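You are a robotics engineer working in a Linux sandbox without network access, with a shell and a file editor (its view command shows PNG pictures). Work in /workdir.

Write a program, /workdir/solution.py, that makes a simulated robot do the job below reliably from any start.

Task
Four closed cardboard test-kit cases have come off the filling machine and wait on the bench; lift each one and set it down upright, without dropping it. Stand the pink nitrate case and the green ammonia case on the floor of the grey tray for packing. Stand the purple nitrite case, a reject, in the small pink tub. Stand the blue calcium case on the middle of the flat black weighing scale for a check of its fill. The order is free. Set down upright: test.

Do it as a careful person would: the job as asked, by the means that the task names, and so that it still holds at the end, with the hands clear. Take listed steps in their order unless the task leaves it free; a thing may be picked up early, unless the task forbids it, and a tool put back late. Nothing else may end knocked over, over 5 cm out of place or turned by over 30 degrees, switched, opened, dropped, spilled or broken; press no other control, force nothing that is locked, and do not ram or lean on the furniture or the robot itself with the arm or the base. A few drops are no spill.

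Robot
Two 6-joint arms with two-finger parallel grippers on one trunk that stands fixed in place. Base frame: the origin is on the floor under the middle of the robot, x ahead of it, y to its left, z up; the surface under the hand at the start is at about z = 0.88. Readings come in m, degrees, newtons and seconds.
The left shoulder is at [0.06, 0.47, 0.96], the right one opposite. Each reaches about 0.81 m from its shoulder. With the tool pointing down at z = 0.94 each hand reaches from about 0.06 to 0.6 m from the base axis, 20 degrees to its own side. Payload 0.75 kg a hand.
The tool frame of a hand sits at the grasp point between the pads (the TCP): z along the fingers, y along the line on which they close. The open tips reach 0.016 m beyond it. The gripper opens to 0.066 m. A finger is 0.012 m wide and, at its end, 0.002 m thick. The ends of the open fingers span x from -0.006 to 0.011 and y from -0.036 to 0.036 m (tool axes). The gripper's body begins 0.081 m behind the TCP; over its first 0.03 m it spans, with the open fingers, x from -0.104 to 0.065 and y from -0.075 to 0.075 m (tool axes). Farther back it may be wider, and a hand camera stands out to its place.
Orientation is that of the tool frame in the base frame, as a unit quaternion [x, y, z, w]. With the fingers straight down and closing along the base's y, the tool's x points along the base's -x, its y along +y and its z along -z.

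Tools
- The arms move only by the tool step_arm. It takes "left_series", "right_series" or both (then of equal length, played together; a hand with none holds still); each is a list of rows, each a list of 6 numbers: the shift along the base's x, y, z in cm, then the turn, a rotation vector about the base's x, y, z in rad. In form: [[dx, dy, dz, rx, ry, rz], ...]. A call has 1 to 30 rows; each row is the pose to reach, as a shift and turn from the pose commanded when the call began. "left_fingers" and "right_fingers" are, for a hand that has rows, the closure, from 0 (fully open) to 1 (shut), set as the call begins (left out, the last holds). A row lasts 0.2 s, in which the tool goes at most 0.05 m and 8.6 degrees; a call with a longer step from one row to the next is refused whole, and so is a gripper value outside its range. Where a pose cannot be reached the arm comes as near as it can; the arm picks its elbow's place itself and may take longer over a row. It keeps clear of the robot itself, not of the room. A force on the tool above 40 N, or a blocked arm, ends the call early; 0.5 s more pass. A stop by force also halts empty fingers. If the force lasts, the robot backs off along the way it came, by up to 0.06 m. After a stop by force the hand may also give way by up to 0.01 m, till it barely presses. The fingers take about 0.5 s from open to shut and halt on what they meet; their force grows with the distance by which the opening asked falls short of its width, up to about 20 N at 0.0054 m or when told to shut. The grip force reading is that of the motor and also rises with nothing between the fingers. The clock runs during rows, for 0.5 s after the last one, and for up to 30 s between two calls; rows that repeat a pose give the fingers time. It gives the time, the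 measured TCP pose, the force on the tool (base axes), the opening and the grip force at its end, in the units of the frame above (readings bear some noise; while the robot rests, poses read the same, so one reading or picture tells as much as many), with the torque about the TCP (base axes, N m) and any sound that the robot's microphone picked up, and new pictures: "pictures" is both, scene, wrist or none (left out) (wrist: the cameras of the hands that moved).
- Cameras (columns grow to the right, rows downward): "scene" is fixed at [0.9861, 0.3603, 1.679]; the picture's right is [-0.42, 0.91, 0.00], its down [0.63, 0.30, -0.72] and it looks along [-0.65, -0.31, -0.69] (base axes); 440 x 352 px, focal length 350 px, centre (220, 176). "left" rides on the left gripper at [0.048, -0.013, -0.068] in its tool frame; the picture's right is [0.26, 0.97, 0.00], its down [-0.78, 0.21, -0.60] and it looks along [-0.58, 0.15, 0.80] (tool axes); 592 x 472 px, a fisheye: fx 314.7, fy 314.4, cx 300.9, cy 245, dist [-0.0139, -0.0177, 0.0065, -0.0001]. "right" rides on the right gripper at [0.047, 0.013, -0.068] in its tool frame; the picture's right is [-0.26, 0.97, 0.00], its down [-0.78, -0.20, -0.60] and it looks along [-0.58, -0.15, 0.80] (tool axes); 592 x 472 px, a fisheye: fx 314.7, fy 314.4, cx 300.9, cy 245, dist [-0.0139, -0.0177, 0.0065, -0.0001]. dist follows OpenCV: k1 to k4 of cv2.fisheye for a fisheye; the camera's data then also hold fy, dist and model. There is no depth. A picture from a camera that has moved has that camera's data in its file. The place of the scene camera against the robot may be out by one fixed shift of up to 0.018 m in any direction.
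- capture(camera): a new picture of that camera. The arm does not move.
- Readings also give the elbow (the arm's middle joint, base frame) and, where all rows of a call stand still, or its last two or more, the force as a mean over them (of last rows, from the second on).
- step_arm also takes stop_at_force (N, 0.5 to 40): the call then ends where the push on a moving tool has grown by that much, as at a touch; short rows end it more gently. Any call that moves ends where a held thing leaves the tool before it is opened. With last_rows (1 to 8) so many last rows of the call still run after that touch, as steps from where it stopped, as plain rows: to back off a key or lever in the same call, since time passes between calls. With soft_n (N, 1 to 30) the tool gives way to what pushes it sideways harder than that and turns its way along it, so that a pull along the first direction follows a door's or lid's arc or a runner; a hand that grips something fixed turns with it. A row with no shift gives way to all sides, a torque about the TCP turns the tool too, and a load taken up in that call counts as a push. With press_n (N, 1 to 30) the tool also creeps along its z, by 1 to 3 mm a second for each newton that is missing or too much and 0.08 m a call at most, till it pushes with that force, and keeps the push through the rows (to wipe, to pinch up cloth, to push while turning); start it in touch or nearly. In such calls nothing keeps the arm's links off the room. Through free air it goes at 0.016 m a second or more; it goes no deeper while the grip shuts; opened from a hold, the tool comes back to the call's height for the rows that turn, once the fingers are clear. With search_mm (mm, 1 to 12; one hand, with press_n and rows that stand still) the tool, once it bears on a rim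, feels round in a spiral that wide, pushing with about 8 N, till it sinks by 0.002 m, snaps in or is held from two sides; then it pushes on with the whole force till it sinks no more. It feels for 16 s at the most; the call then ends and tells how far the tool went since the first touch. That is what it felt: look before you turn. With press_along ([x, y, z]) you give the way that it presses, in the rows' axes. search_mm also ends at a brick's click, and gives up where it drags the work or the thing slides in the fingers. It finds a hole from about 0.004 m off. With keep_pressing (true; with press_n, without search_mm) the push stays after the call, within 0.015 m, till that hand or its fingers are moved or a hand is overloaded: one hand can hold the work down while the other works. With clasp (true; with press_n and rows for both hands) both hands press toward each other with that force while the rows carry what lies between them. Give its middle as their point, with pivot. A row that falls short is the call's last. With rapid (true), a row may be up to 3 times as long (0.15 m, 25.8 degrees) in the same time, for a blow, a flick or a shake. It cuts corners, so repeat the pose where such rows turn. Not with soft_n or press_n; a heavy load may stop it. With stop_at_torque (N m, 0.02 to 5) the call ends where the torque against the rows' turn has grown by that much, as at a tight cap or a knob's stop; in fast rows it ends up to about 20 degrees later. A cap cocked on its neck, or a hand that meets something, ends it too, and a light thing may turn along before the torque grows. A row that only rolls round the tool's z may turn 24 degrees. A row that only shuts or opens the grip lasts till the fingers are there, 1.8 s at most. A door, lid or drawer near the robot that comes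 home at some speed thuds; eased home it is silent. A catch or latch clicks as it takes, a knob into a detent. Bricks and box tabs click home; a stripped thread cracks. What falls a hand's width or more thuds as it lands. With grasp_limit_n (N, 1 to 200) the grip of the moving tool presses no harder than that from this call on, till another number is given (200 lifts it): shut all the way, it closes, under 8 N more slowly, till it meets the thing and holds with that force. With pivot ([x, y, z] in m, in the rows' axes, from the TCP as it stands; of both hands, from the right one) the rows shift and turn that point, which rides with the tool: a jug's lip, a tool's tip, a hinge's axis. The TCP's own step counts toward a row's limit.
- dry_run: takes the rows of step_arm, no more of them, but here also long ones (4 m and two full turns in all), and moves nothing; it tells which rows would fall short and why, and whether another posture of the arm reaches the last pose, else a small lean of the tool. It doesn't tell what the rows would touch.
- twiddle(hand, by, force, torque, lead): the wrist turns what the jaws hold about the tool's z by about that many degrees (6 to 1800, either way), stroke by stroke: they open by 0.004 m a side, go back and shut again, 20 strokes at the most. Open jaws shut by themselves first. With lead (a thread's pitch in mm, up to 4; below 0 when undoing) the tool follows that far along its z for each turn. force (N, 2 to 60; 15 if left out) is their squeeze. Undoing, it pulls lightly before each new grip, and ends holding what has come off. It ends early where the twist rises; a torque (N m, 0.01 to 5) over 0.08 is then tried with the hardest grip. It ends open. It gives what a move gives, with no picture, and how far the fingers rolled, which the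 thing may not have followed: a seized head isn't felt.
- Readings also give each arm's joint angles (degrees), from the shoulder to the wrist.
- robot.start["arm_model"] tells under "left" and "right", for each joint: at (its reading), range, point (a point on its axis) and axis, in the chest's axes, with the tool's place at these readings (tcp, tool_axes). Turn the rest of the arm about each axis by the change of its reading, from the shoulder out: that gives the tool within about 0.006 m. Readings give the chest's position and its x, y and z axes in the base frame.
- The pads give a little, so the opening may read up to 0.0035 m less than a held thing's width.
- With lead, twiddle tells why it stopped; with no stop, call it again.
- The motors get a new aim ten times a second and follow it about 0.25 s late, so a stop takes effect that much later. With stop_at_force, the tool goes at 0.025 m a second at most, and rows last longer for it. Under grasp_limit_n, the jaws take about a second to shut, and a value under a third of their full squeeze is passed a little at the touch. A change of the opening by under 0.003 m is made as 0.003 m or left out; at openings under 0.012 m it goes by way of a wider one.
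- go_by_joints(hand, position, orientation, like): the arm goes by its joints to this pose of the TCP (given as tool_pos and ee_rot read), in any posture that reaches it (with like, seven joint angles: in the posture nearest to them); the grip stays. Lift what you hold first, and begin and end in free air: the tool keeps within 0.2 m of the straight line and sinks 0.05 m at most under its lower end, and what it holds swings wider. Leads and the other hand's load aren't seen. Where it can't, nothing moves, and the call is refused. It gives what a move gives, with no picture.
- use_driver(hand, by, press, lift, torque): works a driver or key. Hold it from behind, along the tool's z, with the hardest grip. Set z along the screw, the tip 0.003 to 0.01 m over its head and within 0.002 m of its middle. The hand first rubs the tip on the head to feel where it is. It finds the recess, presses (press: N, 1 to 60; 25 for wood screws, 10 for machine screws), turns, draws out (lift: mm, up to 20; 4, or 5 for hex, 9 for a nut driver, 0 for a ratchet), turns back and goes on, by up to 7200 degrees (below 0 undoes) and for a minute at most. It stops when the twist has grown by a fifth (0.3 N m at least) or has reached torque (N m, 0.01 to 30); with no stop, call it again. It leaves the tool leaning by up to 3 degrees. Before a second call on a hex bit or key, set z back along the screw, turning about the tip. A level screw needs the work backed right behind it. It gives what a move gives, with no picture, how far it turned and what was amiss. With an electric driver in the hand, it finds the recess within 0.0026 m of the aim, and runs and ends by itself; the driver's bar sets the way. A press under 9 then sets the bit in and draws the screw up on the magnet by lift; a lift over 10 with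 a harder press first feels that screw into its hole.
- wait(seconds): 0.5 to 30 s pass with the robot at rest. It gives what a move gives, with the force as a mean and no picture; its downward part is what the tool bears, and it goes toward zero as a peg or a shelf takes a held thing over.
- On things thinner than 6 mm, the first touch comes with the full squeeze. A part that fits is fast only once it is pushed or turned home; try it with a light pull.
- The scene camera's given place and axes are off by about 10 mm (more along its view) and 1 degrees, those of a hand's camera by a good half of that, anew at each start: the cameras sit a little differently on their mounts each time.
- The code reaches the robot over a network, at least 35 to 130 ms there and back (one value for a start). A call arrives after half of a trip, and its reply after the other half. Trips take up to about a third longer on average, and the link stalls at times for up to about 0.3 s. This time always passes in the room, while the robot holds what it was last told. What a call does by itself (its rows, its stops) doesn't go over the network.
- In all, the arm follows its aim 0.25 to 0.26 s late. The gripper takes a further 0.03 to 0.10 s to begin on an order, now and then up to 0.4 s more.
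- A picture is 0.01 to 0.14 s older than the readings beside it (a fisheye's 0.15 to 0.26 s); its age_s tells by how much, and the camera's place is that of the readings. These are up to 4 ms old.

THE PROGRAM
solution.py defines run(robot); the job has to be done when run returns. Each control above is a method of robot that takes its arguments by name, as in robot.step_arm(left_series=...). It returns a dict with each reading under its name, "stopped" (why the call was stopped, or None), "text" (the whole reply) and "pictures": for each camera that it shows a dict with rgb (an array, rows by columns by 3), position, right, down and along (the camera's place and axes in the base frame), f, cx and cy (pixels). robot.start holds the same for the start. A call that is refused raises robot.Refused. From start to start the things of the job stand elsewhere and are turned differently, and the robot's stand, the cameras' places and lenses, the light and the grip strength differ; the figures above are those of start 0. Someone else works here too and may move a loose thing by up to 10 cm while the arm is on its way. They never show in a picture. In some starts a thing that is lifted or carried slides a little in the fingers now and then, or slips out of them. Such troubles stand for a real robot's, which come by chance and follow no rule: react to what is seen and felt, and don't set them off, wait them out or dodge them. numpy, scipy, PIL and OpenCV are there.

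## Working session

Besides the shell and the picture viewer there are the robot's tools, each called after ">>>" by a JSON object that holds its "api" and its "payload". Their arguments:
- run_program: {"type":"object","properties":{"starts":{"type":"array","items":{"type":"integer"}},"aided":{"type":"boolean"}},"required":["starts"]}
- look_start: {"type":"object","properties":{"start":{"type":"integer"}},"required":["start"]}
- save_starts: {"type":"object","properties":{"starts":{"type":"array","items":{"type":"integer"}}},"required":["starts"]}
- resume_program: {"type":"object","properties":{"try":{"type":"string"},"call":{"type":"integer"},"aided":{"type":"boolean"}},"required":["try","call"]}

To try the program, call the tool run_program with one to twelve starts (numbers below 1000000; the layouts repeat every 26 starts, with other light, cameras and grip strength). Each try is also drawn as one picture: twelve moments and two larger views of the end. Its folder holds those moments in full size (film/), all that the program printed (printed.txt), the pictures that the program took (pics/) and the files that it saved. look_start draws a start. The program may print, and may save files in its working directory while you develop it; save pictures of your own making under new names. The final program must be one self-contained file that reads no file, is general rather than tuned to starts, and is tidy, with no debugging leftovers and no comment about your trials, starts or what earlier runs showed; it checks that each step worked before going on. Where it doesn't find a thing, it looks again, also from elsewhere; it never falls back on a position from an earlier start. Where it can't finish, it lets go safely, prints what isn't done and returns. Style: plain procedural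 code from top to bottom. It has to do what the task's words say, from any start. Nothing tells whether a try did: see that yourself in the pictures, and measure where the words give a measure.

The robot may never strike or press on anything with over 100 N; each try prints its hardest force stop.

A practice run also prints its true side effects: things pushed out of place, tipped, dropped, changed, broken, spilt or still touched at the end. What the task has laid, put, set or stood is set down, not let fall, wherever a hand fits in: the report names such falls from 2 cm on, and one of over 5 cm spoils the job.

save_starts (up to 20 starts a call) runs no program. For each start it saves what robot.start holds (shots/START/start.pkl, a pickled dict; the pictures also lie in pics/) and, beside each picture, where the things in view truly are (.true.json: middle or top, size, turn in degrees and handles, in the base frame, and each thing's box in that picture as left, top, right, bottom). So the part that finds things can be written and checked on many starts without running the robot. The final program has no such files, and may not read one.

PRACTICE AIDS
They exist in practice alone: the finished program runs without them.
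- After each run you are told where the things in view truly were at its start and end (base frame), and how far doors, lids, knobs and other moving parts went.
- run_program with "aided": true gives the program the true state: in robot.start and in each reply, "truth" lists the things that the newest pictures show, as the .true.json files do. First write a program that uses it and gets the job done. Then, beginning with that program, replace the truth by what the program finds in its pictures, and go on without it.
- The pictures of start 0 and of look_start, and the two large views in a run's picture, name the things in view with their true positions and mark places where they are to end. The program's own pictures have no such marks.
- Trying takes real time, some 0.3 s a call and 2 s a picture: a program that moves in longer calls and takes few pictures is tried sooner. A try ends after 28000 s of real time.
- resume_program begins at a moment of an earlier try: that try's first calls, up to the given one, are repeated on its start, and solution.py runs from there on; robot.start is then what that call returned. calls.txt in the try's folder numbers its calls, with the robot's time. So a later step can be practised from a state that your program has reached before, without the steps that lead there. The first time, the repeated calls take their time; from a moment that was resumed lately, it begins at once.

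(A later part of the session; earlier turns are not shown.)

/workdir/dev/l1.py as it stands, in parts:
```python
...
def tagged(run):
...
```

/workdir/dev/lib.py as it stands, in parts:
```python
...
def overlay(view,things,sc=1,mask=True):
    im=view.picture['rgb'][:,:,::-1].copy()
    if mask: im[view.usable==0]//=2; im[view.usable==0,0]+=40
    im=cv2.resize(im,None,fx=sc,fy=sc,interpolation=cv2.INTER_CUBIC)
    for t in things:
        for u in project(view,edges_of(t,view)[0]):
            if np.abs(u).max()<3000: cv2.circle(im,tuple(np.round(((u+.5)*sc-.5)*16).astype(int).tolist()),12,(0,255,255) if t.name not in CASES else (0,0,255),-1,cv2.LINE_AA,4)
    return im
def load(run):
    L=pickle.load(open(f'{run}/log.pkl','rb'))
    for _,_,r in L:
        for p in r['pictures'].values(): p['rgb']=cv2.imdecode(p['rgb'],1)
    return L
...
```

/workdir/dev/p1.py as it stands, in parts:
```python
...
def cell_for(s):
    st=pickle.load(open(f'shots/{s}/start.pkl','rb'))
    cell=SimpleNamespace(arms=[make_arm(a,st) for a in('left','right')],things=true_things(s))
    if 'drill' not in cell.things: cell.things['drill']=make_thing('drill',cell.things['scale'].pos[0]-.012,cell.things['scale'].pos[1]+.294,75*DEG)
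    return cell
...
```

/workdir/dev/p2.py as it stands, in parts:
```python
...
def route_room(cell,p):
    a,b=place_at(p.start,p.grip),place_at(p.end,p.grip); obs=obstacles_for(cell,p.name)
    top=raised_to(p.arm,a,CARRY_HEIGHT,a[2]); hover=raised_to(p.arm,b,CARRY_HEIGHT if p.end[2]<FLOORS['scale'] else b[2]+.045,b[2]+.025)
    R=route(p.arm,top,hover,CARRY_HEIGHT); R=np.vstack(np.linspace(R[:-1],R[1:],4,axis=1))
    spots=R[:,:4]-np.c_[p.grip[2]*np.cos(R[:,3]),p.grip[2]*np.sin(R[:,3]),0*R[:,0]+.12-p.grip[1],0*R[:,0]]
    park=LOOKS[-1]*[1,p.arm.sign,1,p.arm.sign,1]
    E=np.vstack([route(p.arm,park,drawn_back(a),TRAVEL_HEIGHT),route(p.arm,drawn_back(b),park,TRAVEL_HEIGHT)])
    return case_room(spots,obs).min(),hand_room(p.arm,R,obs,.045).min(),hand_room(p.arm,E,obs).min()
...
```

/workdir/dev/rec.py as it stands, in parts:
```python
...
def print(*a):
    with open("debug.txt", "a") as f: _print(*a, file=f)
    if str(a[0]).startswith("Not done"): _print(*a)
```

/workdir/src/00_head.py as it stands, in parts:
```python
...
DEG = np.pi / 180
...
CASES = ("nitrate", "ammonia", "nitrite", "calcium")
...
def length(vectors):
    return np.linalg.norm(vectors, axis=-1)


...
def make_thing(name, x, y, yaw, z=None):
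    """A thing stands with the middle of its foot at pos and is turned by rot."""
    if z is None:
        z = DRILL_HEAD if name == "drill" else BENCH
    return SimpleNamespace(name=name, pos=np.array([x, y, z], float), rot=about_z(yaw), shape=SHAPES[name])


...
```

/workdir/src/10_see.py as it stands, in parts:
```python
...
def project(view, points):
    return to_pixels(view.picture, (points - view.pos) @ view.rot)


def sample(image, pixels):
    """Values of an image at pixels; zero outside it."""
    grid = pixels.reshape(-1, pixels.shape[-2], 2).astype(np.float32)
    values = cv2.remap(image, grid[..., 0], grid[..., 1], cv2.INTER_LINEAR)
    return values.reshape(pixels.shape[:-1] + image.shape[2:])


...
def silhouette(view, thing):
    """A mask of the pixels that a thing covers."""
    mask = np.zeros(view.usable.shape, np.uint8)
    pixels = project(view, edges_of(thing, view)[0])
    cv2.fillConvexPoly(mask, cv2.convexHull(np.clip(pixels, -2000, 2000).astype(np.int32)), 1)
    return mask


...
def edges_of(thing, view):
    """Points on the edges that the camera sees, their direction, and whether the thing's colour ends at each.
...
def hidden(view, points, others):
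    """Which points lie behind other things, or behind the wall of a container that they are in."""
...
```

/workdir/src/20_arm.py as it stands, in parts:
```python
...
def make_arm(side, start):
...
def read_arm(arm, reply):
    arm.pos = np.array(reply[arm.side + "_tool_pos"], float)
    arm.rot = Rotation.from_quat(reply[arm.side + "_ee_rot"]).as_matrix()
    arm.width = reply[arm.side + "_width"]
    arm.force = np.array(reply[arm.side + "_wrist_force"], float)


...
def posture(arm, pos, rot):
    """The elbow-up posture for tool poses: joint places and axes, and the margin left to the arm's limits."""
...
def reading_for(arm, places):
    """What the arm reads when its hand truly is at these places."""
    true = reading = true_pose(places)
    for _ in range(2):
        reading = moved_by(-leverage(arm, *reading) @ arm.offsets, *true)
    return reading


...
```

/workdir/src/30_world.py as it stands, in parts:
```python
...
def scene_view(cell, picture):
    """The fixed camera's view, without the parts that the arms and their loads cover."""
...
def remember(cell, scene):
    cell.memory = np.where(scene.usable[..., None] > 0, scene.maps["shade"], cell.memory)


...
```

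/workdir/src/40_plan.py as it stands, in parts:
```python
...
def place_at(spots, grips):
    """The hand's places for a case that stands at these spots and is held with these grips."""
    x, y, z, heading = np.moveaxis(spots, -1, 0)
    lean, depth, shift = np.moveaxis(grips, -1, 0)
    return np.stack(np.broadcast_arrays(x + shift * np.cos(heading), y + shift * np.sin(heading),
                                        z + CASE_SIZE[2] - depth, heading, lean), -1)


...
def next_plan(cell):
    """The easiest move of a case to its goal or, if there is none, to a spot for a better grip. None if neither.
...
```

View /workdir/runs/013_start147/film.png

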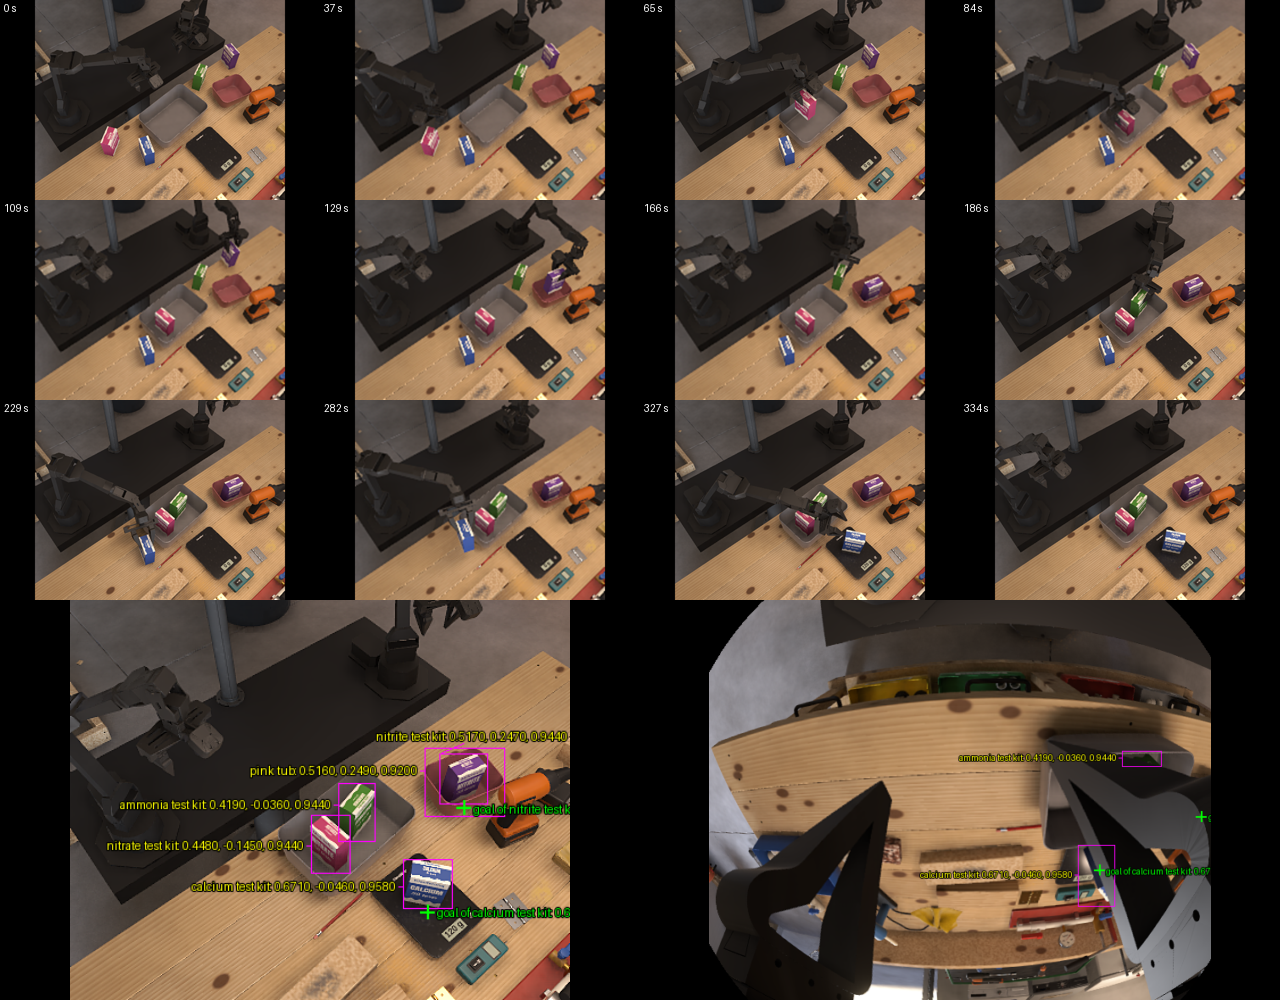

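```bash
cd /workdir && cat dev/lib.py | head -60; for r in runs/0{08,09,10,11,13}_*; do [ -f $r/debug.txt ] && python3 - $r <<'EOF'
import sys,re
r=sys.argv[1]; t=open(r+'/debug.txt').read()
for m in re.finditer(r'^calcium (\w+) (\S+) \[(.*?)\] \[.*?\] \[(.*?)\] (\w+)\n((?:  .*\n)*)',t,re.M):
    seq=re.findall(r'(down|eased) gap (\S+)(?: lag (\S+))?',m[6])
    print(r[5:],m[1][0],m[2],' '.join(m[3].split()),'|',' '.join(('E' if a=='eased' else '')+str(round(float(g)))+(f'({round(float(l))})' if l and float(l)>0 else '') for a,g,l in seq))
EOF
done
```

```text
import sys,glob,pickle,json,time
import numpy as np
np.set_printoptions(suppress=True,precision=3,linewidth=170)
for f in sorted(glob.glob('/workdir/src/*.py')): exec(compile(open(f).read(),f,'exec'))
import show
from show import grid
NAMES={'nitrate test kit':'nitrate','ammonia test kit':'ammonia','nitrite test kit':'nitrite','calcium test kit':'calcium','grey tray':'tray','pink tub':'tub','bench scale':'scale','drill driver':'drill'}
def true_things(T):
    if isinstance(T,int): T=show.truth(T).values()
    out={}
    for o in T:
        if o['name'] in NAMES and 'centre' in o:
            n=NAMES[o['name']]
            out[n]=make_thing(n,*o['centre'][:2],(o['yaw']+(90 if n in('scale','drill') else 0))*DEG, o['centre'][2]-0.06 if n in CASES else None)
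    return out
def nominal_mount(c):
    s=1 if c=='left' else -1
    return SimpleNamespace(pos=np.array([0.0475,-0.013*s,-0.068]),rot=camera_axes(dict(right=[0.256*s,0.967,0],down=[-0.776,0.205*s,-0.596],along=[-0.576,0.153*s,0.803])))
def overlay(view,things,sc=1,mask=True):
    im=view.picture['rgb'][:,:,::-1].copy()
    if mask: im[view.usable==0]//=2; im[view.usable==0,0]+=40
    im=cv2.resize(im,None,fx=sc,fy=sc,interpolation=cv2.INTER_CUBIC)
    for t in things:
        for u in project(view,edges_of(t,view)[0]):
            if np.abs(u).max()<3000: cv2.circle(im,tuple(np.round(((u+.5)*sc-.5)*16).astype(int).tolist()),12,(0,255,255) if t.name not in CASES else (0,0,255),-1,cv2.LINE_AA,4)
    return im
def load(run):
    L=pickle.load(open(f'{run}/log.pkl','rb'))
    for _,_,r in L:
        for p in r['pictures'].values(): p['rgb']=cv2.imdecode(p['rgb'],1)
    return L
def start_of(run): return int(run.rstrip('/').split('start')[-1])
008_start122 r 6.8 0.785 0.028 -0.022 | 112 62 30 15 E15 7 3 2(4) 2(8) E2
008_start122 r 1.3 0.96 0.028 0. | 102 52 25 E25 8 4 -3 -7 -12 E-12
008_start122 r 1.1 1.047 0.028 0. | 5 E5 -4 -13 E-13
008_start123 r 1.9 0.873 0.028 0. | E23 12 1 1(5) 0(10) E0
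008_start124 r 1.6 0.698 0.028 -0.022 | -1 E-1 -1(4) -2(9) E-1
008_start125 r 2.0 1.047 0.028 -0.022 | 32 7 E7 2 1(5) 1(10) E2
008_start126 r 1.4 1.047 0.028 0. | 12 E12 0 0(5) -1(10) E0
008_start127 r 0.7 0.785 0.028 0. | 11 E11 4 2 2(5) 2(11) E2
008_start128 r 1.7 0.873 0.028 -0.022 | 1 E1 0(5) 0(10) E1
008_start129 r 6.8 0.785 0.028 -0.022 | 1 E1 1(4) 0(9) E1
008_start130 r 0.9 0.96 0.028 0. | 2 E2 2(5) 1(10) E2
008_start131 r 1.2 0.96 0.028 0. | 1 E1 1(4) 1(9) E0
008_start132 r 0.8 0.96 0.028 0. | 4 E4 4(5) 3(9) E4
008_start134 r 7.4 1.134 0.014 0. | E20 16 11 1 1(5) 1(10) E1
010_start135 r 1.8 0.785 0.02 0. | 
010_start135 r 2.4 0.96 0.028 0.022 | 8 E8 4 1 1(5) 1(10) E2
010_start136 r 1.8 0.698 0.028 -0.022 | 
010_start136 r 2.8 0.698 0.028 -0.022 | 2 E2 1(4) 1(9) E0
010_start137 r 1.5 0.698 0.028 -0.022 | 
010_start137 r 1.6 1.134 0.028 0. | 19 E19 13 12(6) 13(13) 14(20) 14(27) 10 2 2(5) 1(9) E1
010_start138 r 1.5 1.134 0.028 0. | 16 E16 13 7 5(4) 3 3(5) 3(10) E3
010_start139 r 1.6 1.134 0.028 0. | 24 E24 13 5 3 3(5) 2(9) E2
010_start140 r 2.6 0.873 0.02 -0.022 | 0 E0 E84
011_start141 r 1.1 0.96 0.028 0. | 
011_start141 r 1.1 0.96 0.028 0. | 11 E11 1 0(4) 0(9) E0
011_start142 r 1.0 0.96 0.028 0. | 
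011_start142 r 1.0 0.96 0.028 0. | E24 0 0(5) 0(9) E0
011_start143 r 1.2 0.96 0.028 0. | 26 17 E17 15 E15 -1 0(5) -1(10) E-1
011_start144 r 2.2 0.96 0.028 -0.022 | 3 E3 4 E4 3(4) 3(9) E3
011_start145 r 0.5 0.698 0.028 0. | 6 E6 26 20 E20 17 15 12 10 3 0 0(5) 0(10) E0
011_start146 r 1.3 0.96 0.028 0. | 
011_start146 r 2.0 1.134 0.028 0. | 26 19 E19 20(11) 23(24) 13 8 5 1 1(5) 1(10) E1
013_start147 r 9.8 1.047 0.014 0. | E15 10 18(13) 18(22) 19(32) E32
013_start148 r 5.3 0.785 0.028 -0.022 | 2 E2 2(5) 2(10) E2
013_start151 r 1.8 1.134 0.028 0. | 6 E6 3 1 1(5) 1(10) E1
```

```bash
cd /workdir && cat > dev/f1.py <<'EOF'
exec(open('/workdir/dev/lib.py').read())
run=sys.argv[1]
L=load(run)
start=L[0][2]
picture=start['pictures']['scene']
cell=SimpleNamespace(arms=[make_arm(s,start) for s in ('left','right')])
tiles=[]
n=0
for i,(name,kw,r) in enumerate(L):
    if name!='tag': n+=1; continue
    if kw['tag']!='load' or kw['plan']['name']!='calcium': continue
    r=L[i+1][2]
    for a in cell.arms:
        a.offsets,a.mount,a.gains=kw['arms'][a.side]; read_arm(a,r)
    cell.scene=kw['scene']; cell.things=kw['things']
    v=scene_view(cell,r['pictures']['scene'])
    im=overlay(v,[cell.things['tray']],3)
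    tiles.append(im[300:850,350:1000]); print(n)
cv2.imwrite('/workdir/dev/tmp/f1.png',np.vstack([np.hstack(tiles[:2]),np.hstack(tiles[2:4])]))
EOF
cd dev && python3 f1.py ../runs/013_start147
```

```text
121
125
130
153
157
```

View /workdir/dev/tmp/f1.png

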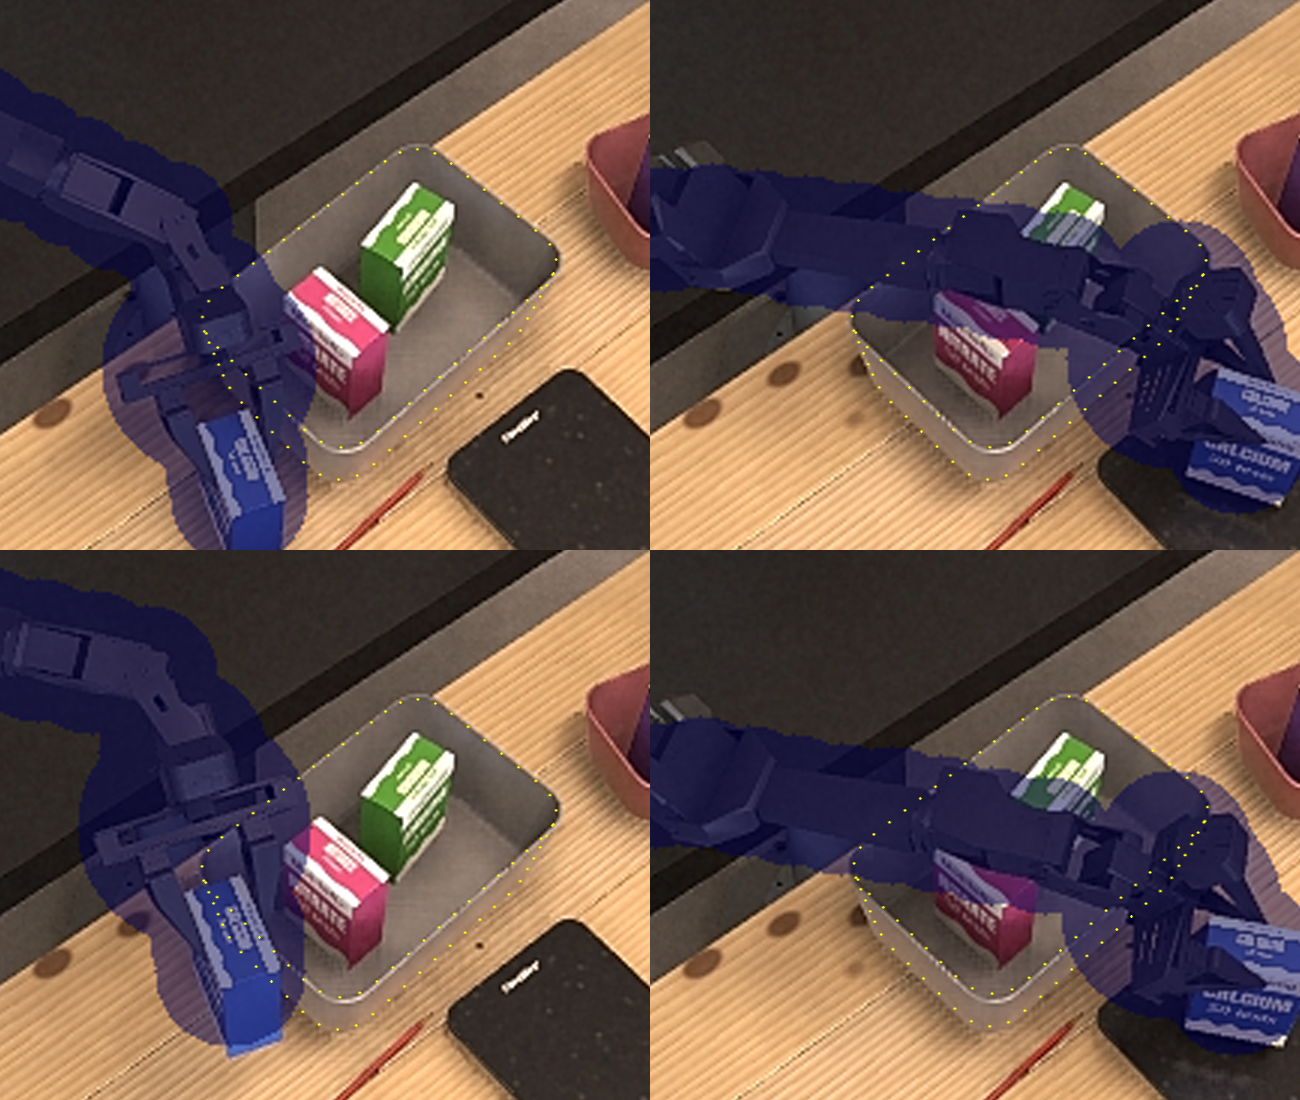

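```bash
cd /workdir/dev && for f in s1.py s4.py p2.py p5.py; do echo "#### $f"; cat $f; done | cut -c1-220
```

```text
#### s1.py
from l1 import *
import lib
def survey_data(run):
    L=loadt(run); st=L[0][2]; p=st['pictures']['scene']
    cell=SimpleNamespace(arms=[make_arm(s,st) for s in('left','right')],scene=SimpleNamespace(pos=p['position'],rot=camera_axes(p),doubt=(0.015,DEG)),things={},lost=set(),vouched=set())
    shots=[shot_of(a,st['pictures'][a.side]) for a in cell.arms]
    for n,kw,r in L[1:]:
        if n=='capture': scene=r['pictures']['scene']; break
        if n=='step_arm':
            for a in cell.arms: read_arm(a,r)
            shots+=[shot_of(a,r['pictures'][a.side]) for a in cell.arms if a.side in r['pictures']]
    for a in cell.arms: a.mount=fit_mount([s.picture for s in shots if s.arm is a],a.mount)
    return cell,scene,shots
if __name__=='__main__':
    ims=[]
    for run in sys.argv[1:]:
        cell,scene,shots=survey_data(run)
        for v in [scene_view(cell,scene)]+[hand_view(shots[i]) for i in (4,7,10)]:
            m=v.maps; a=cv2.resize(v.picture['rgb'][:,:,::-1],(474,378))
            b=cv2.resize(np.uint8(255*np.clip(np.dstack([m['tray'],m['white'],m['wood']]),0,1)*v.usable[...,None]),(474,378))
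            ims.append(np.vstack([a,b]))
    grid(ims,4)
#### s4.py
from s2 import *
run='runs/008_start134'
cell,scene,shots=prep(run)
map_bench(cell,scene_view(cell,scene),shots); things=[t for n,t in cell.things.items() if n!='drill']
views=[hand_view(s) for s in shots[2:]]
for v in views: fit_view(v,things,[cell.things['drill']])
views=[pinned(v) for v in views+[cell.scene]]
t=cell.things['tray']; g=search(views,'tray',t.pos[:2],0.04); print(t.pos,g.pos)
others=[x for x in cell.things.values() if x is not t]
h=copy(g); refine(views,[h],{'tray':UPRIGHT},(24,14,8,4),others); print(h.pos,support(views,[h],others),support(views,[t],others))
h=copy(g); refine(views,[h],{'tray':UPRIGHT},(36,24,14,8,4),others); print(h.pos)
for v in views: print(search([v],'tray',t.pos[:2],0.04).pos-t.pos)
grid([cv2.resize(overlay(v,[g],mask=False),(474,378)) for v in views],4)
#### p2.py
from p1 import *
from multiprocessing import Pool
def outline(t):
    r=rim_of(t.shape); return np.c_[np.linspace(r,np.roll(r,-1,0),12).reshape(-1,2),np.zeros(12*len(r))]@t.rot.T+t.pos
def disturbed(i):
    rng=np.random.default_rng(i); cell=cell_for(i%26); front=cell.things['scale'].pos[0]-0.39
    if i<26: return cell,''
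    for _ in range(300):
        n=rng.choice([*CASES,*CASES,'tub','tub','tray','scale']); t=cell.things[n]; a=rng.uniform(0,6.3); d=rng.uniform(.04,.1)
        new=make_thing(n,t.pos[0]+d*np.cos(a),t.pos[1]+d*np.sin(a),yaw_of(t)+rng.uniform(-.3,.3))
        if outline(new)[:,0].min()>front and min(min(beside(o,outline(new))[0].min(),beside(new,outline(o))[0].min()) for o in obstacles_for(cell,n))>0.015:
            cell.things[n]=new; return cell,f'{n} {t.pos[:2].round(2)}->{new.pos[:2].round(2)}'
def route_room(cell,p):
    a,b=place_at(p.start,p.grip),place_at(p.end,p.grip); obs=obstacles_for(cell,p.name)
    top=raised_to(p.arm,a,CARRY_HEIGHT,a[2]); hover=raised_to(p.arm,b,CARRY_HEIGHT if p.end[2]<FLOORS['scale'] else b[2]+.045,b[2]+.025)
    R=route(p.arm,top,hover,CARRY_HEIGHT); R=np.vstack(np.linspace(R[:-1],R[1:],4,axis=1))
    spots=R[:,:4]-np.c_[p.grip[2]*np.cos(R[:,3]),p.grip[2]*np.sin(R[:,3]),0*R[:,0]+.12-p.grip[1],0*R[:,0]]
    park=LOOKS[-1]*[1,p.arm.sign,1,p.arm.sign,1]
    E=np.vstack([route(p.arm,park,drawn_back(a),TRAVEL_HEIGHT),route(p.arm,drawn_back(b),park,TRAVEL_HEIGHT)])
    return case_room(spots,obs).min(),hand_room(p.arm,R,obs,.045).min(),hand_room(p.arm,E,obs).min()
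def one(i):
    cell,what=disturbed(i); todo=list(CASES); out=[]; flag=False
    while todo:
        plans=[p for n in todo for a in cell.arms for p in [direct_plan(cell,a,n)] if p and np.isfinite(p.cost)]
        if not plans: out.append('NONE '+str(todo)); flag=True; break
        p=min(plans,key=lambda p:p.cost-2*(p.name=='calcium')); todo.remove(p.name); r=np.array(route_room(cell,p))*1e3
        if r.min()<15 or p.cost>12: out.append(f"{p.name}/{p.arm.side[0]} {p.cost:.1f} room {r.round()}"); flag=True
        cell.things[p.name]=make_thing(p.name,p.end[0],p.end[1],p.end[3],p.end[2])
    return f'{i} {what} '+' | '.join(out) if flag else None
if __name__=='__main__':
    R=Pool(2).map(one,range(int(sys.argv[1]))); print('\n'.join(r for r in R if r))
#### p5.py
from p4 import *
import p4
_np=next_plan
def spy(cell):
    p=_np(cell)
    print(p and (p.name,p.arm.side,round(p.cost,1),p.grip,p.start,p.end))
    if p is None:
        for n,t in cell.things.items(): print(n,t.pos,round(yaw_of(t)/DEG))
        for n in CASES:
            if not in_place(cell,n):
                c=cell.things[n]
                for a in cell.arms:
                    st=np.array([[*c.pos,yaw_of(c)+f] for f in(0,np.pi)]); P=pick_costs(cell,a,n,st); k=np.unravel_index(P.argmin(),P.shape)
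                    pl=place_at(st[None],GRIPS[:,None]); e=ease(a,pl); print(a.side,P.min(),GRIPS[k[0]],'ease',e.max(0),'room',hand_room(a,pl,obstacles_for(cell,n)).max(0))
    return p
p4.next_plan=spy
for i in sys.argv[1:]: print(p4.one(int(i)))
```

```bash
cd /workdir/dev && for f in p1.py p4.py l1.py; do echo "#### $f"; cat $f; done | cut -c1-240; nproc; grep -l sameness *.py
```

```text
#### p1.py
from lib import *
def cell_for(s):
    st=pickle.load(open(f'shots/{s}/start.pkl','rb'))
    cell=SimpleNamespace(arms=[make_arm(a,st) for a in('left','right')],things=true_things(s))
    if 'drill' not in cell.things: cell.things['drill']=make_thing('drill',cell.things['scale'].pos[0]-.012,cell.things['scale'].pos[1]+.294,75*DEG)
    return cell
if __name__=='__main__':
  for s in range(26):
    cell=cell_for(s); t0=time.time()
    if len(cell.things)<8: print(s,'missing',set(SHAPES)-set(cell.things)); continue
    todo=list(CASES); out=[]
    while todo:
        plans=[p for n in todo for a in cell.arms for p in [direct_plan(cell,a,n)] if p]
        if not plans: out.append('NONE '+str(todo)); break
        p=min(plans,key=lambda p:p.cost); todo.remove(p.name)
        out.append(f"{p.name[:7]}/{p.arm.side[0]} {p.cost:.1f} [{p.grip[0]/DEG:.0f},{p.grip[1]*1e3:.0f},{p.grip[2]*1e3:.0f}] sw{wrap(p.start[3]-bearing(p.arm,p.start))/DEG:.0f}>{wrap(p.end[3]-bearing(p.arm,p.end))/DEG:.0f}")
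        cell.things[p.name]=make_thing(p.name,p.end[0],p.end[1],p.end[3],p.end[2])
    print(s,' | '.join(out),f'{time.time()-t0:.0f}s')
#### p4.py
from p2 import *
import lib; lib.print=lambda *a:None
def one(i):
    cell,what=disturbed(i); out=[]; flag=False; cell.lost=set(); cell.failed={n:[] for n in CASES}; cell.homes=[cell.things[n].pos for n in CASES]
    rng=np.random.default_rng(i+999)
    for n in CASES:
        t=cell.things[n]
        for _ in range(30):
            new=make_thing(n,*(t.pos[:2]+rng.uniform(-.02,.02,2)),rng.uniform(0,np.pi))
            if min(min(beside(o,outline(new))[0].min(),beside(new,outline(o))[0].min()) for o in obstacles_for(cell,n))>0.02: cell.things[n]=new; break
    for _ in range(8):
        p=next_plan(cell)
        if not p: break
        r=np.array(route_room(cell,p))*1e3
        if r.min()<15 or p.cost>15: flag=True; out.append(f"{p.name}/{p.arm.side[0]} {p.cost:.1f} room {r.round()}"+(' SPARE' if p.spare else ''))
        cell.things[p.name]=make_thing(p.name,p.end[0],p.end[1],p.end[3],p.end[2])
    left=[(n,cell.things[n].pos[:2].round(2).tolist(),round(yaw_of(cell.things[n])/DEG)) for n in CASES if not in_place(cell,n)]
    return f'{i} {what} '+' | '.join(out)+f' {left}' if flag or left else None
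if __name__=='__main__':
    R=Pool(2).map(one,range(int(sys.argv[1]),int(sys.argv[2])),1); print('\n'.join(r for r in R if r))
#### l1.py
from lib import *
def loadt(run):
    L=pickle.load(open(f'{run}/log.pkl','rb'))
    for _,_,r in L:
        for p in r.get('pictures',{}).values(): p['rgb']=cv2.imdecode(p['rgb'],1)
    return L
def tagged(run):
    L=loadt(run); st=L[0][2]
    cell=SimpleNamespace(arms=[make_arm(s,st) for s in('left','right')])
    for i,(n,kw,r) in enumerate(L):
        if n=='tag':
            r=L[i+1][2]
            for a in cell.arms: read_arm(a,r)
            arm=[a for a in cell.arms if a.side==kw['side']][0]
            arm.offsets,arm.mount,cell.scene,cell.things=kw['offsets'],kw['mount'],kw['scene'],kw['things']
            for a in cell.arms:
                if 'arms' in kw:
                    a.offsets,a.mount,*g=kw['arms'][a.side]
                    if g: a.gains=g[0]
                if not hasattr(a,'gains'): a.gains=white_balance([q['pictures'][a.side] for _,_,q in L[:16] if a.side in q.get('pictures',{})],a.mount)
            if not hasattr(cell.scene,'gains'): cell.scene.gains=white_balance([st['pictures']['scene']])
            yield kw['tag'],kw['plan'],cell,arm,r
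if __name__=='__main__':
    ims=[]
    for tag,plan,cell,arm,r in tagged(sys.argv[1]):
        if plan['name']==sys.argv[2]:
            v=hand_view(shot_of(arm,r['pictures'][arm.side]))
            T=true_things(r['truth'])
            o=[o for o in r['truth'] if o['name'].startswith(plan['name'])]
            print(tag,place_of(arm),o and (o[0]['centre'],o[0]['yaw'],o[0]['tilt']))
            im=overlay(v,cell.things.values()); cv2.putText(im,tag,(10,30),0,1,(255,255,255),2); ims.append(im)
    grid(ims,3)
2
c1.py
c2.py
final_012.py
```

```bash
cd /workdir && cat > dev/q1.py <<'EOF'
from p4 import *
import lib, p1
def elbow_angle(arm,place):
    pos,rot=reading_for(arm,place); p=posture(arm,pos,rot)
    a,b=p.elbow-arm.shoulder,p.wrist-p.elbow
    return np.degrees(np.arccos(np.clip(a@b/length(a)/length(b),-1,1)))
def one(i):
    cell=cell_for(i); cell.lost=set(); cell.failed={n:[] for n in CASES}; cell.homes=[cell.things[n].pos for n in CASES]
    out=[]
    for k in range(8):
        p=next_plan(cell)
        if not p: break
        e0,e1=elbow_angle(p.arm,place_at(p.start,p.grip)),elbow_angle(p.arm,place_at(p.end,p.grip))
        if p.name=='calcium' or min(e0,e1)<50:
            r=np.array(route_room(cell,p))*1e3
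            out.append(f"#{k} {p.name[:4]}/{p.arm.side[0]} {p.cost:.1f} [{p.grip[0]/DEG:.0f},{p.grip[1]*1e3:.0f},{p.grip[2]*1e3:.0f}] elbow {e0:.0f}>{e1:.0f} room {r.round()}")
        cell.things[p.name]=make_thing(p.name,p.end[0],p.end[1],p.end[3],p.end[2])
    return f'{i} scale {cell.things["scale"].pos[:2]} '+' | '.join(out)
if __name__=='__main__':
    print('\n'.join(Pool(2).map(one,range(26),1)))
EOF
time PYTHONPATH=dev OMP_NUM_THREADS=1 python3 dev/q1.py
```

```text
Traceback (most recent call last):
  File "/workdir/dev/q1.py", line 1, in <module>
    from p4 import *
  File "/workdir/dev/p4.py", line 1, in <module>
    from p2 import *
  File "/workdir/dev/p2.py", line 1, in <module>
    from p1 import *
  File "/workdir/dev/p1.py", line 1, in <module>
    from lib import *
  File "/workdir/dev/lib.py", line 4, in <module>
    for f in sorted(glob.glob('/workdir/src/*.py')): exec(compile(open(f).read(),f,'exec'))
                                                     ~~~~^^^^^^^^^^^^^^^^^^^^^^^^^^^^^^^^^^
  File "/workdir/src/00_head.py", line 8, in <module>
    import cv2
ModuleNotFoundError: No module named 'cv2'

real	0m0.100s
user	0m0.081s
sys	0m0.012s
```

```bash
cd /workdir && cat dev/c2.py | cut -c1-240
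```

```text
from l1 import *
import lib; lib.print=lambda *a:None
for run in sorted(glob.glob('runs/008_*')+glob.glob('runs/010_*')):
    out=[]; mem=None
    for tag,plan,cell,arm,r in tagged(run):
        if 'scene' not in r.get('pictures',{}): continue
        v=scene_view(cell,r['pictures']['scene'])
        if mem is None: cell.memory=mem=np.zeros(v.maps['shade'].shape,np.float32)
        else: out.append(sameness(cell,v,cell.things['drill']))
        remember(cell,v)
    k=[o for o in out if o is not None]; print(run[-3:],len(k),len(out),np.round(sorted(k)[:3],2),end=' | ')
```

```bash
cd /workdir && time OMP_NUM_THREADS=1 python3 dev/q1.py
```

```text
0 scale [0.64 0.  ] #0 calc/r 1.0 [55,28,0] elbow 78>30 room [45. 66. 67.]
1 scale [0.64 0.  ] #3 calc/r 1.3 [60,28,0] elbow 119>30 room [45. 66. 65.]
2 scale [0.64 0.  ] #1 calc/r 0.8 [55,28,0] elbow 112>30 room [ 45. 103.  82.]
3 scale [ 0.64 -0.05] #1 calc/r 1.5 [40,28,-22] elbow 109>32 room [45. 82. 87.]
4 scale [0.64 0.05] #3 calc/r 8.5 [65,14,0] elbow 50>20 room [25. 36. 45.]
5 scale [ 0.64 -0.05] #0 calc/r 2.0 [45,20,0] elbow 82>27 room [28. 73. 69.]
6 scale [ 0.64 -0.05] #1 calc/r 1.7 [40,28,-22] elbow 123>32 room [45. 73. 73.]
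7 scale [ 0.64 -0.05] #0 calc/r 1.5 [40,28,-22] elbow 120>32 room [45. 84. 71.]
8 scale [ 0.69 -0.05] #1 calc/r 1.3 [60,28,0] elbow 80>27 room [36. 74. 46.]
9 scale [0.64 0.  ] #1 calc/r 1.7 [65,28,0] elbow 123>37 room [45. 70. 62.]
10 scale [0.64 0.  ] #3 calc/r 2.8 [50,20,-22] elbow 109>30 room [42. 69. 67.]
11 scale [0.64 0.  ] #0 calc/r 1.2 [55,28,0] elbow 80>27 room [36. 56. 67.]
12 scale [0.64 0.  ] #0 calc/r 1.2 [55,28,0] elbow 71>27 room [34. 55. 67.]
13 scale [0.64 0.  ] #1 calc/r 1.4 [55,28,0] elbow 113>27 room [34. 55. 67.]
14 scale [0.64 0.  ] #0 calc/r 2.2 [55,28,-22] elbow 99>34 room [45. 62. 59.]
15 scale [ 0.64 -0.1 ] #0 calc/r 0.5 [40,28,0] elbow 95>36 room [45. 89. 78.]
16 scale [0.64 0.  ] #0 calc/r 1.2 [55,28,0] elbow 96>28 room [36. 56. 67.]
17 scale [ 0.69 -0.05] #2 ammo/l 1.4 [35,28,0] elbow 108>50 room [ 44. 108.  60.] | #3 calc/r 6.2 [50,14,-22] elbow 98>24 room [25. 51. 63.]
18 scale [0.64 0.  ] #3 calc/r 6.7 [45,28,-22] elbow 121>22 room [25. 71. 85.]
19 scale [0.64 0.  ] #0 calc/r 2.3 [55,20,0] elbow 61>28 room [36. 56. 57.]
20 scale [ 0.64 -0.05] #0 calc/r 1.6 [40,28,-22] elbow 124>32 room [38. 76. 79.]
21 scale [0.64 0.05] #1 calc/r 1.8 [65,28,0] elbow 109>23 room [25. 58. 58.]
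22 scale [0.64 0.  ] #3 calc/r 1.4 [60,28,0] elbow 124>30 room [45. 66. 65.]
23 scale [ 0.64 -0.05] #0 calc/r 0.8 [50,28,0] elbow 98>36 room [45. 71. 76.]
24 scale [0.64 0.  ] #0 calc/r 1.7 [50,28,-22] elbow 87>32 room [45. 83. 81.]
25 scale [0.64 0.  ] #3 calc/r 6.9 [45,28,-22] elbow 112>22 room [25. 53. 77.]
real	0m27.082s
user	0m49.073s
sys	0m2.135s
```

```bash
cd /workdir && cat > dev/c3.py <<'EOF'
from l1 import *
import lib; lib.print=lambda *a:None
from multiprocessing import Pool
def spots(cell,scene,thing):
    points=edges_of(thing,scene)[0]
    patches=project(scene,points)[:,None]+np.argwhere(np.ones((7,7)))-3
    known=sample(scene.usable*(cell.memory[...,0]>0),patches).min(1)>0.99
    known&=~hidden(scene,points,[o for o in cell.things.values() if o is not thing])
    if known.sum()<10: return None
    now,before=(np.log(sample(im,patches[known])) for im in (scene.maps['shade'],cell.memory))
    now,before=now-now.mean(1,keepdims=True),before-before.mean(1,keepdims=True)
    return np.c_[(now*before).sum((1,2)),(now**2).sum((1,2)),(before**2).sum((1,2))]
def one(run):
    out=[]; mem=None; old=None; rng=np.random.default_rng(0)
    for tag,plan,cell,arm,r in tagged(run):
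        if 'scene' not in r.get('pictures',{}): continue
        v=scene_view(cell,r['pictures']['scene'])
        if mem is None: cell.memory=mem=np.zeros(v.maps['shade'].shape,np.float32)
        else:
            for n,t in cell.things.items():
                if length(t.pos-old[n].pos)>0.006 or plan and n==plan['name'] and tag!='pre':
                    for p in (t,old[n]): cell.memory[cv2.dilate(silhouette(cell.scene,p),np.ones((5,5)))>0]=0
            for n,t in cell.things.items():
                s=spots(cell,v,t)
                if s is not None:
                    moved=[]
                    for _ in range(2):
                        a=rng.uniform(0,6.3); d=rng.uniform(.02,.1); shift=np.array([d*np.cos(a),d*np.sin(a),0])
                        uv=project(v,np.array([t.pos,t.pos+shift])); M=np.float32(np.c_[np.eye(2),uv[1]-uv[0]])
                        w=copy(v); w.maps=dict(shade=cv2.warpAffine(v.maps['shade'],M,v.usable.shape[::-1],borderMode=cv2.BORDER_REPLICATE))
                        moved.append(spots(cell,w,t))
                    out.append((run[-12:],tag,n,s,moved))
        old=cell.things
        remember(cell,v)
    return out
if __name__=='__main__':
    runs=sorted(glob.glob('runs/008_*')+glob.glob('runs/010_*')+glob.glob('runs/013_*'))
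    R=sum(Pool(2).map(one,[r for r in runs if glob.glob(r+'/log.pkl')],1),[])
    pickle.dump(R,open('dev/tmp/same.pkl','wb')); print(len(R))
EOF
time OMP_NUM_THREADS=1 python3 dev/c3.py && cat > dev/c4.py <<'EOF'
import pickle,numpy as np
np.set_printoptions(suppress=True,precision=3,linewidth=170)
R=pickle.load(open('dev/tmp/same.pkl','rb'))
def share(s,k=0.8,floor=0.0,flat=0.0):
    s=s[s[:,1:].max(1)>flat]
    return np.mean(2*s[:,0]+floor>k*(s[:,1]+s[:,2])) if len(s)>=10 else np.nan
low=sorted(R,key=lambda r:share(r[3]))[:8]
for r in low: print(r[:3],len(r[3]),round(share(r[3]),2))
s=low[0][3]; print(np.c_[2*s[:,0]/(s[:,1]+s[:,2]),s[:,1:]].T)
for k,floor,flat in [(0.8,0,0),(0.7,0,0),(0.6,0,0),(0.8,0.01,0),(0.8,0.03,0),(0.8,0,0.05),(0.8,0,0.1),(0.8,0,0.2),(0.7,0,0.1),(0.6,0,0.1)]:
    still=np.array([share(r[3],k,floor,flat) for r in R]); line=''
    for grp in (('tray',),('scale',),('tub',),('nitrate','ammonia','nitrite','calcium')):
        mv=np.array([share(m,k,floor,flat) for r in R if r[2] in grp for m in r[4]]); line+=f' {grp[0]} missed {np.mean(mv>=0.6):.3f} unk {np.isnan(mv).mean():.2f}'
    print(k,floor,flat,'still lowest',np.sort(still)[:6],line)
EOF
python3 dev/c4.py
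```

```text
4002
('010_start135', 'pre', 'calcium') 30 0.17
('008_start122', 'load', 'nitrate') 29 0.38
('008_start122', 'load', 'tray') 36 0.53
('008_start122', 'load', 'tray') 60 0.53
('008_start122', 'pre', 'tray') 60 0.55
('008_start122', 'load', 'tray') 60 0.55
('008_start122', 'load', 'tray') 60 0.55
('008_start122', 'load', 'tray') 60 0.55
[[ 0.907  0.955  0.784  0.774  0.704  0.56   0.862  0.765  0.885  0.686  0.506  0.026  0.194  0.788  0.866  0.743  0.61   0.416  0.187  0.606  0.593  0.536  0.396
   0.77   0.316  0.441  0.286  0.124  0.019 -0.091]
 [ 0.607  1.744  7.332  9.432 12.118 11.089  2.726  2.28   0.081  0.097  0.149  0.387  1.908  1.801  1.812  1.358  0.365  3.829  4.113  6.132  5.27   1.577  2.567
   5.329  2.241  4.612  2.2    4.128  6.739 12.721]
 [ 0.439  1.8    4.27   7.459  9.567  8.794  3.473  3.025  0.088  0.218  0.353  1.997  9.429  2.909  1.938  1.255  0.874  3.659  3.54   3.784  4.386  1.217  3.887
   4.27   4.2    5.234  4.747  7.373  9.606 10.943]]
0.8 0 0 still lowest [0.167 0.379 0.528 0.533 0.55  0.55 ]  tray missed 0.000 unk 0.00 scale missed 0.000 unk 0.00 tub missed 0.000 unk 0.00 nitrate missed 0.000 unk 0.00
0.7 0 0 still lowest [0.4   0.483 0.528 0.567 0.583 0.583]  tray missed 0.000 unk 0.00 scale missed 0.000 unk 0.00 tub missed 0.000 unk 0.00 nitrate missed 0.000 unk 0.00
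0.6 0 0 still lowest [0.5   0.517 0.556 0.6   0.617 0.617]  tray missed 0.000 unk 0.00 scale missed 0.001 unk 0.00 tub missed 0.000 unk 0.00 nitrate missed 0.000 unk 0.00
0.8 0.01 0 still lowest [0.167 0.379 0.562 0.622 0.645 0.654]  tray missed 0.000 unk 0.00 scale missed 0.000 unk 0.00 tub missed 0.000 unk 0.00 nitrate missed 0.000 unk 0.00
0.8 0.03 0 still lowest [0.167 0.379 0.562 0.654 0.677 0.679]  tray missed 0.002 unk 0.00 scale missed 0.000 unk 0.00 tub missed 0.000 unk 0.00 nitrate missed 0.000 unk 0.00
0.8 0 0.05 still lowest [0.167 0.379 0.562 0.568 0.645 0.654]  tray missed 0.000 unk 0.00 scale missed 0.000 unk 0.00 tub missed 0.000 unk 0.00 nitrate missed 0.000 unk 0.00
0.8 0 0.1 still lowest [0.138 0.379 0.562 0.583 0.645 0.654]  tray missed 0.000 unk 0.00 scale missed 0.000 unk 0.00 tub missed 0.000 unk 0.00 nitrate missed 0.000 unk 0.00
0.8 0 0.2 still lowest [0.138 0.379 0.562 0.6   0.633 0.654]  tray missed 0.000 unk 0.00 scale missed 0.000 unk 0.00 tub missed 0.000 unk 0.00 nitrate missed 0.000 unk 0.00
0.7 0 0.1 still lowest [0.379 0.483 0.694 0.729 0.742 0.75 ]  tray missed 0.000 unk 0.00 scale missed 0.000 unk 0.00 tub missed 0.000 unk 0.00 nitrate missed 0.000 unk 0.00
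0.6 0 0.1 still lowest [0.483 0.517 0.75  0.75  0.783 0.812]  tray missed 0.000 unk 0.00 scale missed 0.001 unk 0.00 tub missed 0.000 unk 0.00 nitrate missed 0.000 unk 0.00
real	0m28.122s
user	0m50.879s
sys	0m1.471s
```

```bash
cd /workdir && cat >> dev/c4.py <<'EOF'
def new(s,k=0.7,c=0.15):
    t=s[:,1]+s[:,2]; keep=t>c
    return np.mean(2*s[keep,0]>k*t[keep]) if keep.sum()>=10 else np.nan
for c in (0.1,0.15,0.25,0.4):
    v=np.array([new(r[3],c=c) for r in R]); print(c,'unknown',np.isnan(v).sum(),[(R[i][0][-3:],R[i][2],round(v[i],2),round(share(R[i][3]),2)) for i in np.argsort(v)[:6]])
print([(r[1],round(share(r[3]),2),round(new(r[3]),2)) for r in R if r[0]=='013_start147' and r[2]=='tray'][-9:])
EOF
python3 dev/c4.py | tail -5; sed -n 160,200p src/30_world.py; sed -n 120,160p src/50_act.py
```

```text
0.1 unknown 0 [('135', 'calcium', np.float64(0.4), np.float64(0.17)), ('122', 'nitrate', np.float64(0.48), np.float64(0.38)), ('147', 'tray', np.float64(0.68), np.float64(0.57)), ('136', 'tub', np.float64(0.73), np.float64(0.56)), ('135', 'tub', np.float64(0.74), np.float64(0.65)), ('135', 'tub', np.float64(0.75), np.float64(0.75))]
0.15 unknown 0 [('135', 'calcium', np.float64(0.4), np.float64(0.17)), ('122', 'nitrate', np.float64(0.48), np.float64(0.38)), ('147', 'tray', np.float64(0.69), np.float64(0.57)), ('136', 'tub', np.float64(0.73), np.float64(0.56)), ('135', 'tub', np.float64(0.74), np.float64(0.65)), ('135', 'tub', np.float64(0.75), np.float64(0.75))]
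0.25 unknown 1 [('135', 'calcium', np.float64(0.38), np.float64(0.17)), ('122', 'nitrate', np.float64(0.48), np.float64(0.38)), ('147', 'tray', np.float64(0.67), np.float64(0.57)), ('136', 'tub', np.float64(0.73), np.float64(0.56)), ('135', 'tub', np.float64(0.73), np.float64(0.65)), ('135', 'tub', np.float64(0.74), np.float64(0.75))]
0.4 unknown 1 [('135', 'calcium', np.float64(0.39), np.float64(0.17)), ('122', 'nitrate', np.float64(0.48), np.float64(0.38)), ('147', 'tray', np.float64(0.62), np.float64(0.57)), ('136', 'tub', np.float64(0.73), np.float64(0.56)), ('135', 'tub', np.float64(0.73), np.float64(0.65)), ('135', 'tub', np.float64(0.74), np.float64(0.75))]
[('pre', np.float64(0.94), np.float64(0.93)), ('pre', np.float64(1.0), np.float64(1.0)), ('load', np.float64(1.0), np.float64(1.0)), ('load', np.float64(0.57), np.float64(0.69)), ('load', np.float64(0.87), np.float64(0.91)), ('load', np.float64(0.8), np.float64(0.84)), ('load', np.float64(1.0), np.float64(1.0)), ('back', np.float64(1.0), np.float64(1.0)), ('final', np.float64(0.87), np.float64(0.9))]
    patches = project(scene, points)[:, None] + np.argwhere(np.ones((7, 7))) - 3
    known = sample(scene.usable * (cell.memory[..., 0] > 0), patches).min(1) > 0.99
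    known &= ~hidden(scene, points, [other for other in cell.things.values() if other is not thing])
    if known.sum() < 10:
        return None
    now, before = (np.log(sample(image, patches[known])) for image in (scene.maps["shade"], cell.memory))
    now, before = now - now.mean(1, keepdims=True), before - before.mean(1, keepdims=True)
    return np.mean(2 * (now * before).sum((1, 2)) > 0.8 * (now ** 2 + before ** 2).sum((1, 2)))


def fit_view(view, things, screens):
    """Find a hand camera's pose from the mapped things, starting where it is expected and from a coarse search."""
    guesses = [copy(view), copy(view)]
    shifts = np.arange(-0.012, 0.013, 0.003)
    register(guesses[1], things, combinations(shifts, shifts, shifts, [0], [0], [0]), screens)
    refine(guesses, things, {}, (14, 8, 4), screens)
    best = max(guesses, key=lambda guess: support([guess], things, things + screens)[0])
    view.pos, view.rot = best.pos, best.rot


def review(cell, views, held=None):
    """Sharpen the map with new views, the fixed camera's last. False if a thing is no longer where the map has it."""
    things = [thing for name, thing in cell.things.items() if name not in (held, *cell.lost)]
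    screens = [cell.things[name] for name in ("drill", held) if name]
    same = {thing.name: sameness(cell, views[-1], thing) for thing in things}
    moved = {name for name, share in same.items() if share is not None and share < 0.6}
    things = [thing for thing in things if thing.name not in ("drill", *moved)]
    for view in views[:-1]:
        fit_view(view, things, screens)
    refine(views, things, dict.fromkeys(same, SLACK), (14, 8, 4, 4), screens)
    for thing in things:
        shown, due = support(fair_views(views, thing), [thing], things + screens)
        if due >= 20 and shown < due * (0.5 if same[thing.name] is None else 0.25) and thing.name not in cell.vouched:
            moved.add(thing.name)
        if due >= 20 and shown < 0.6 * due and (same[thing.name] is None or shown < 0.35 * due): print("   weak", thing.name, round(shown), due, same[thing.name])  # DEV
    remember(cell, views[-1])
    if moved: print("   MOVED", moved, {name: same[name] for name in moved})  # DEV
    cell.lost |= moved
    return not moved


    return holding(arm)


def lower(cell, plan, down_to):
    """Lower the case in shrinking steps till it is that far over its spot or is borne; gives the gap that is left.

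    The joints' friction hides a light touch from the force reading, but the hand then lags behind its steps.
    """
    arm, end = plan.arm, place_at(plan.end, plan.grip)
    lag = 0.0
    for _ in range(24):
        gap = place_of(arm)[2] - end[2]
        if gap < down_to or lag > np.interp(gap, [0.004, 0.015], [0.007, 0.03]) or not holding(arm):
            break
        drop, before = np.clip(0.5 * gap, 0.005, 0.05), arm.pos[2]
        pos, rot = reading_for(arm, end + [0, 0, gap, 0, 0])
        steer = float(gap > 0.008)
        nudge(cell, arm, steer * (pos - arm.pos) - drop * UP, steer * turn_of(rot @ arm.rot.T))
        sunk = before - arm.pos[2]
        lag = lag + drop - sunk if sunk < 0.002 else 0.0
        print(f"   down gap {1000 * (place_of(arm)[2] - end[2]):.1f} lag {1000 * lag:.1f} f {arm.force[2]}")  # DEV
    if lag > 0.005:
        nudge(cell, arm, (lag - 0.004) / 2 * UP)
    print(f"   eased gap {1000 * (place_of(arm)[2] - end[2]):.1f} f {arm.force[2]}")  # DEV
    return gap


def set_down(cell, plan):
    """Carry the case to its spot and lower it there, with checks on the way. False if it doesn't stand there then."""
    choose_spot(cell, plan)
    if not (carry(cell, plan, plan.end) and check_load(cell, plan)):
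        return False
    choose_spot(cell, plan)
    if not (carry(cell, plan, plan.end) and lower(cell, plan, 0.025) < 0.03 and check_load(cell, plan)):
        return False
    return lower(cell, plan, -0.012) < 0.02 and holding(plan.arm)


def put_back(cell, plan):
    """Lower the case to where it was taken from. False if it slips out."""
    plan.end = plan.start
```

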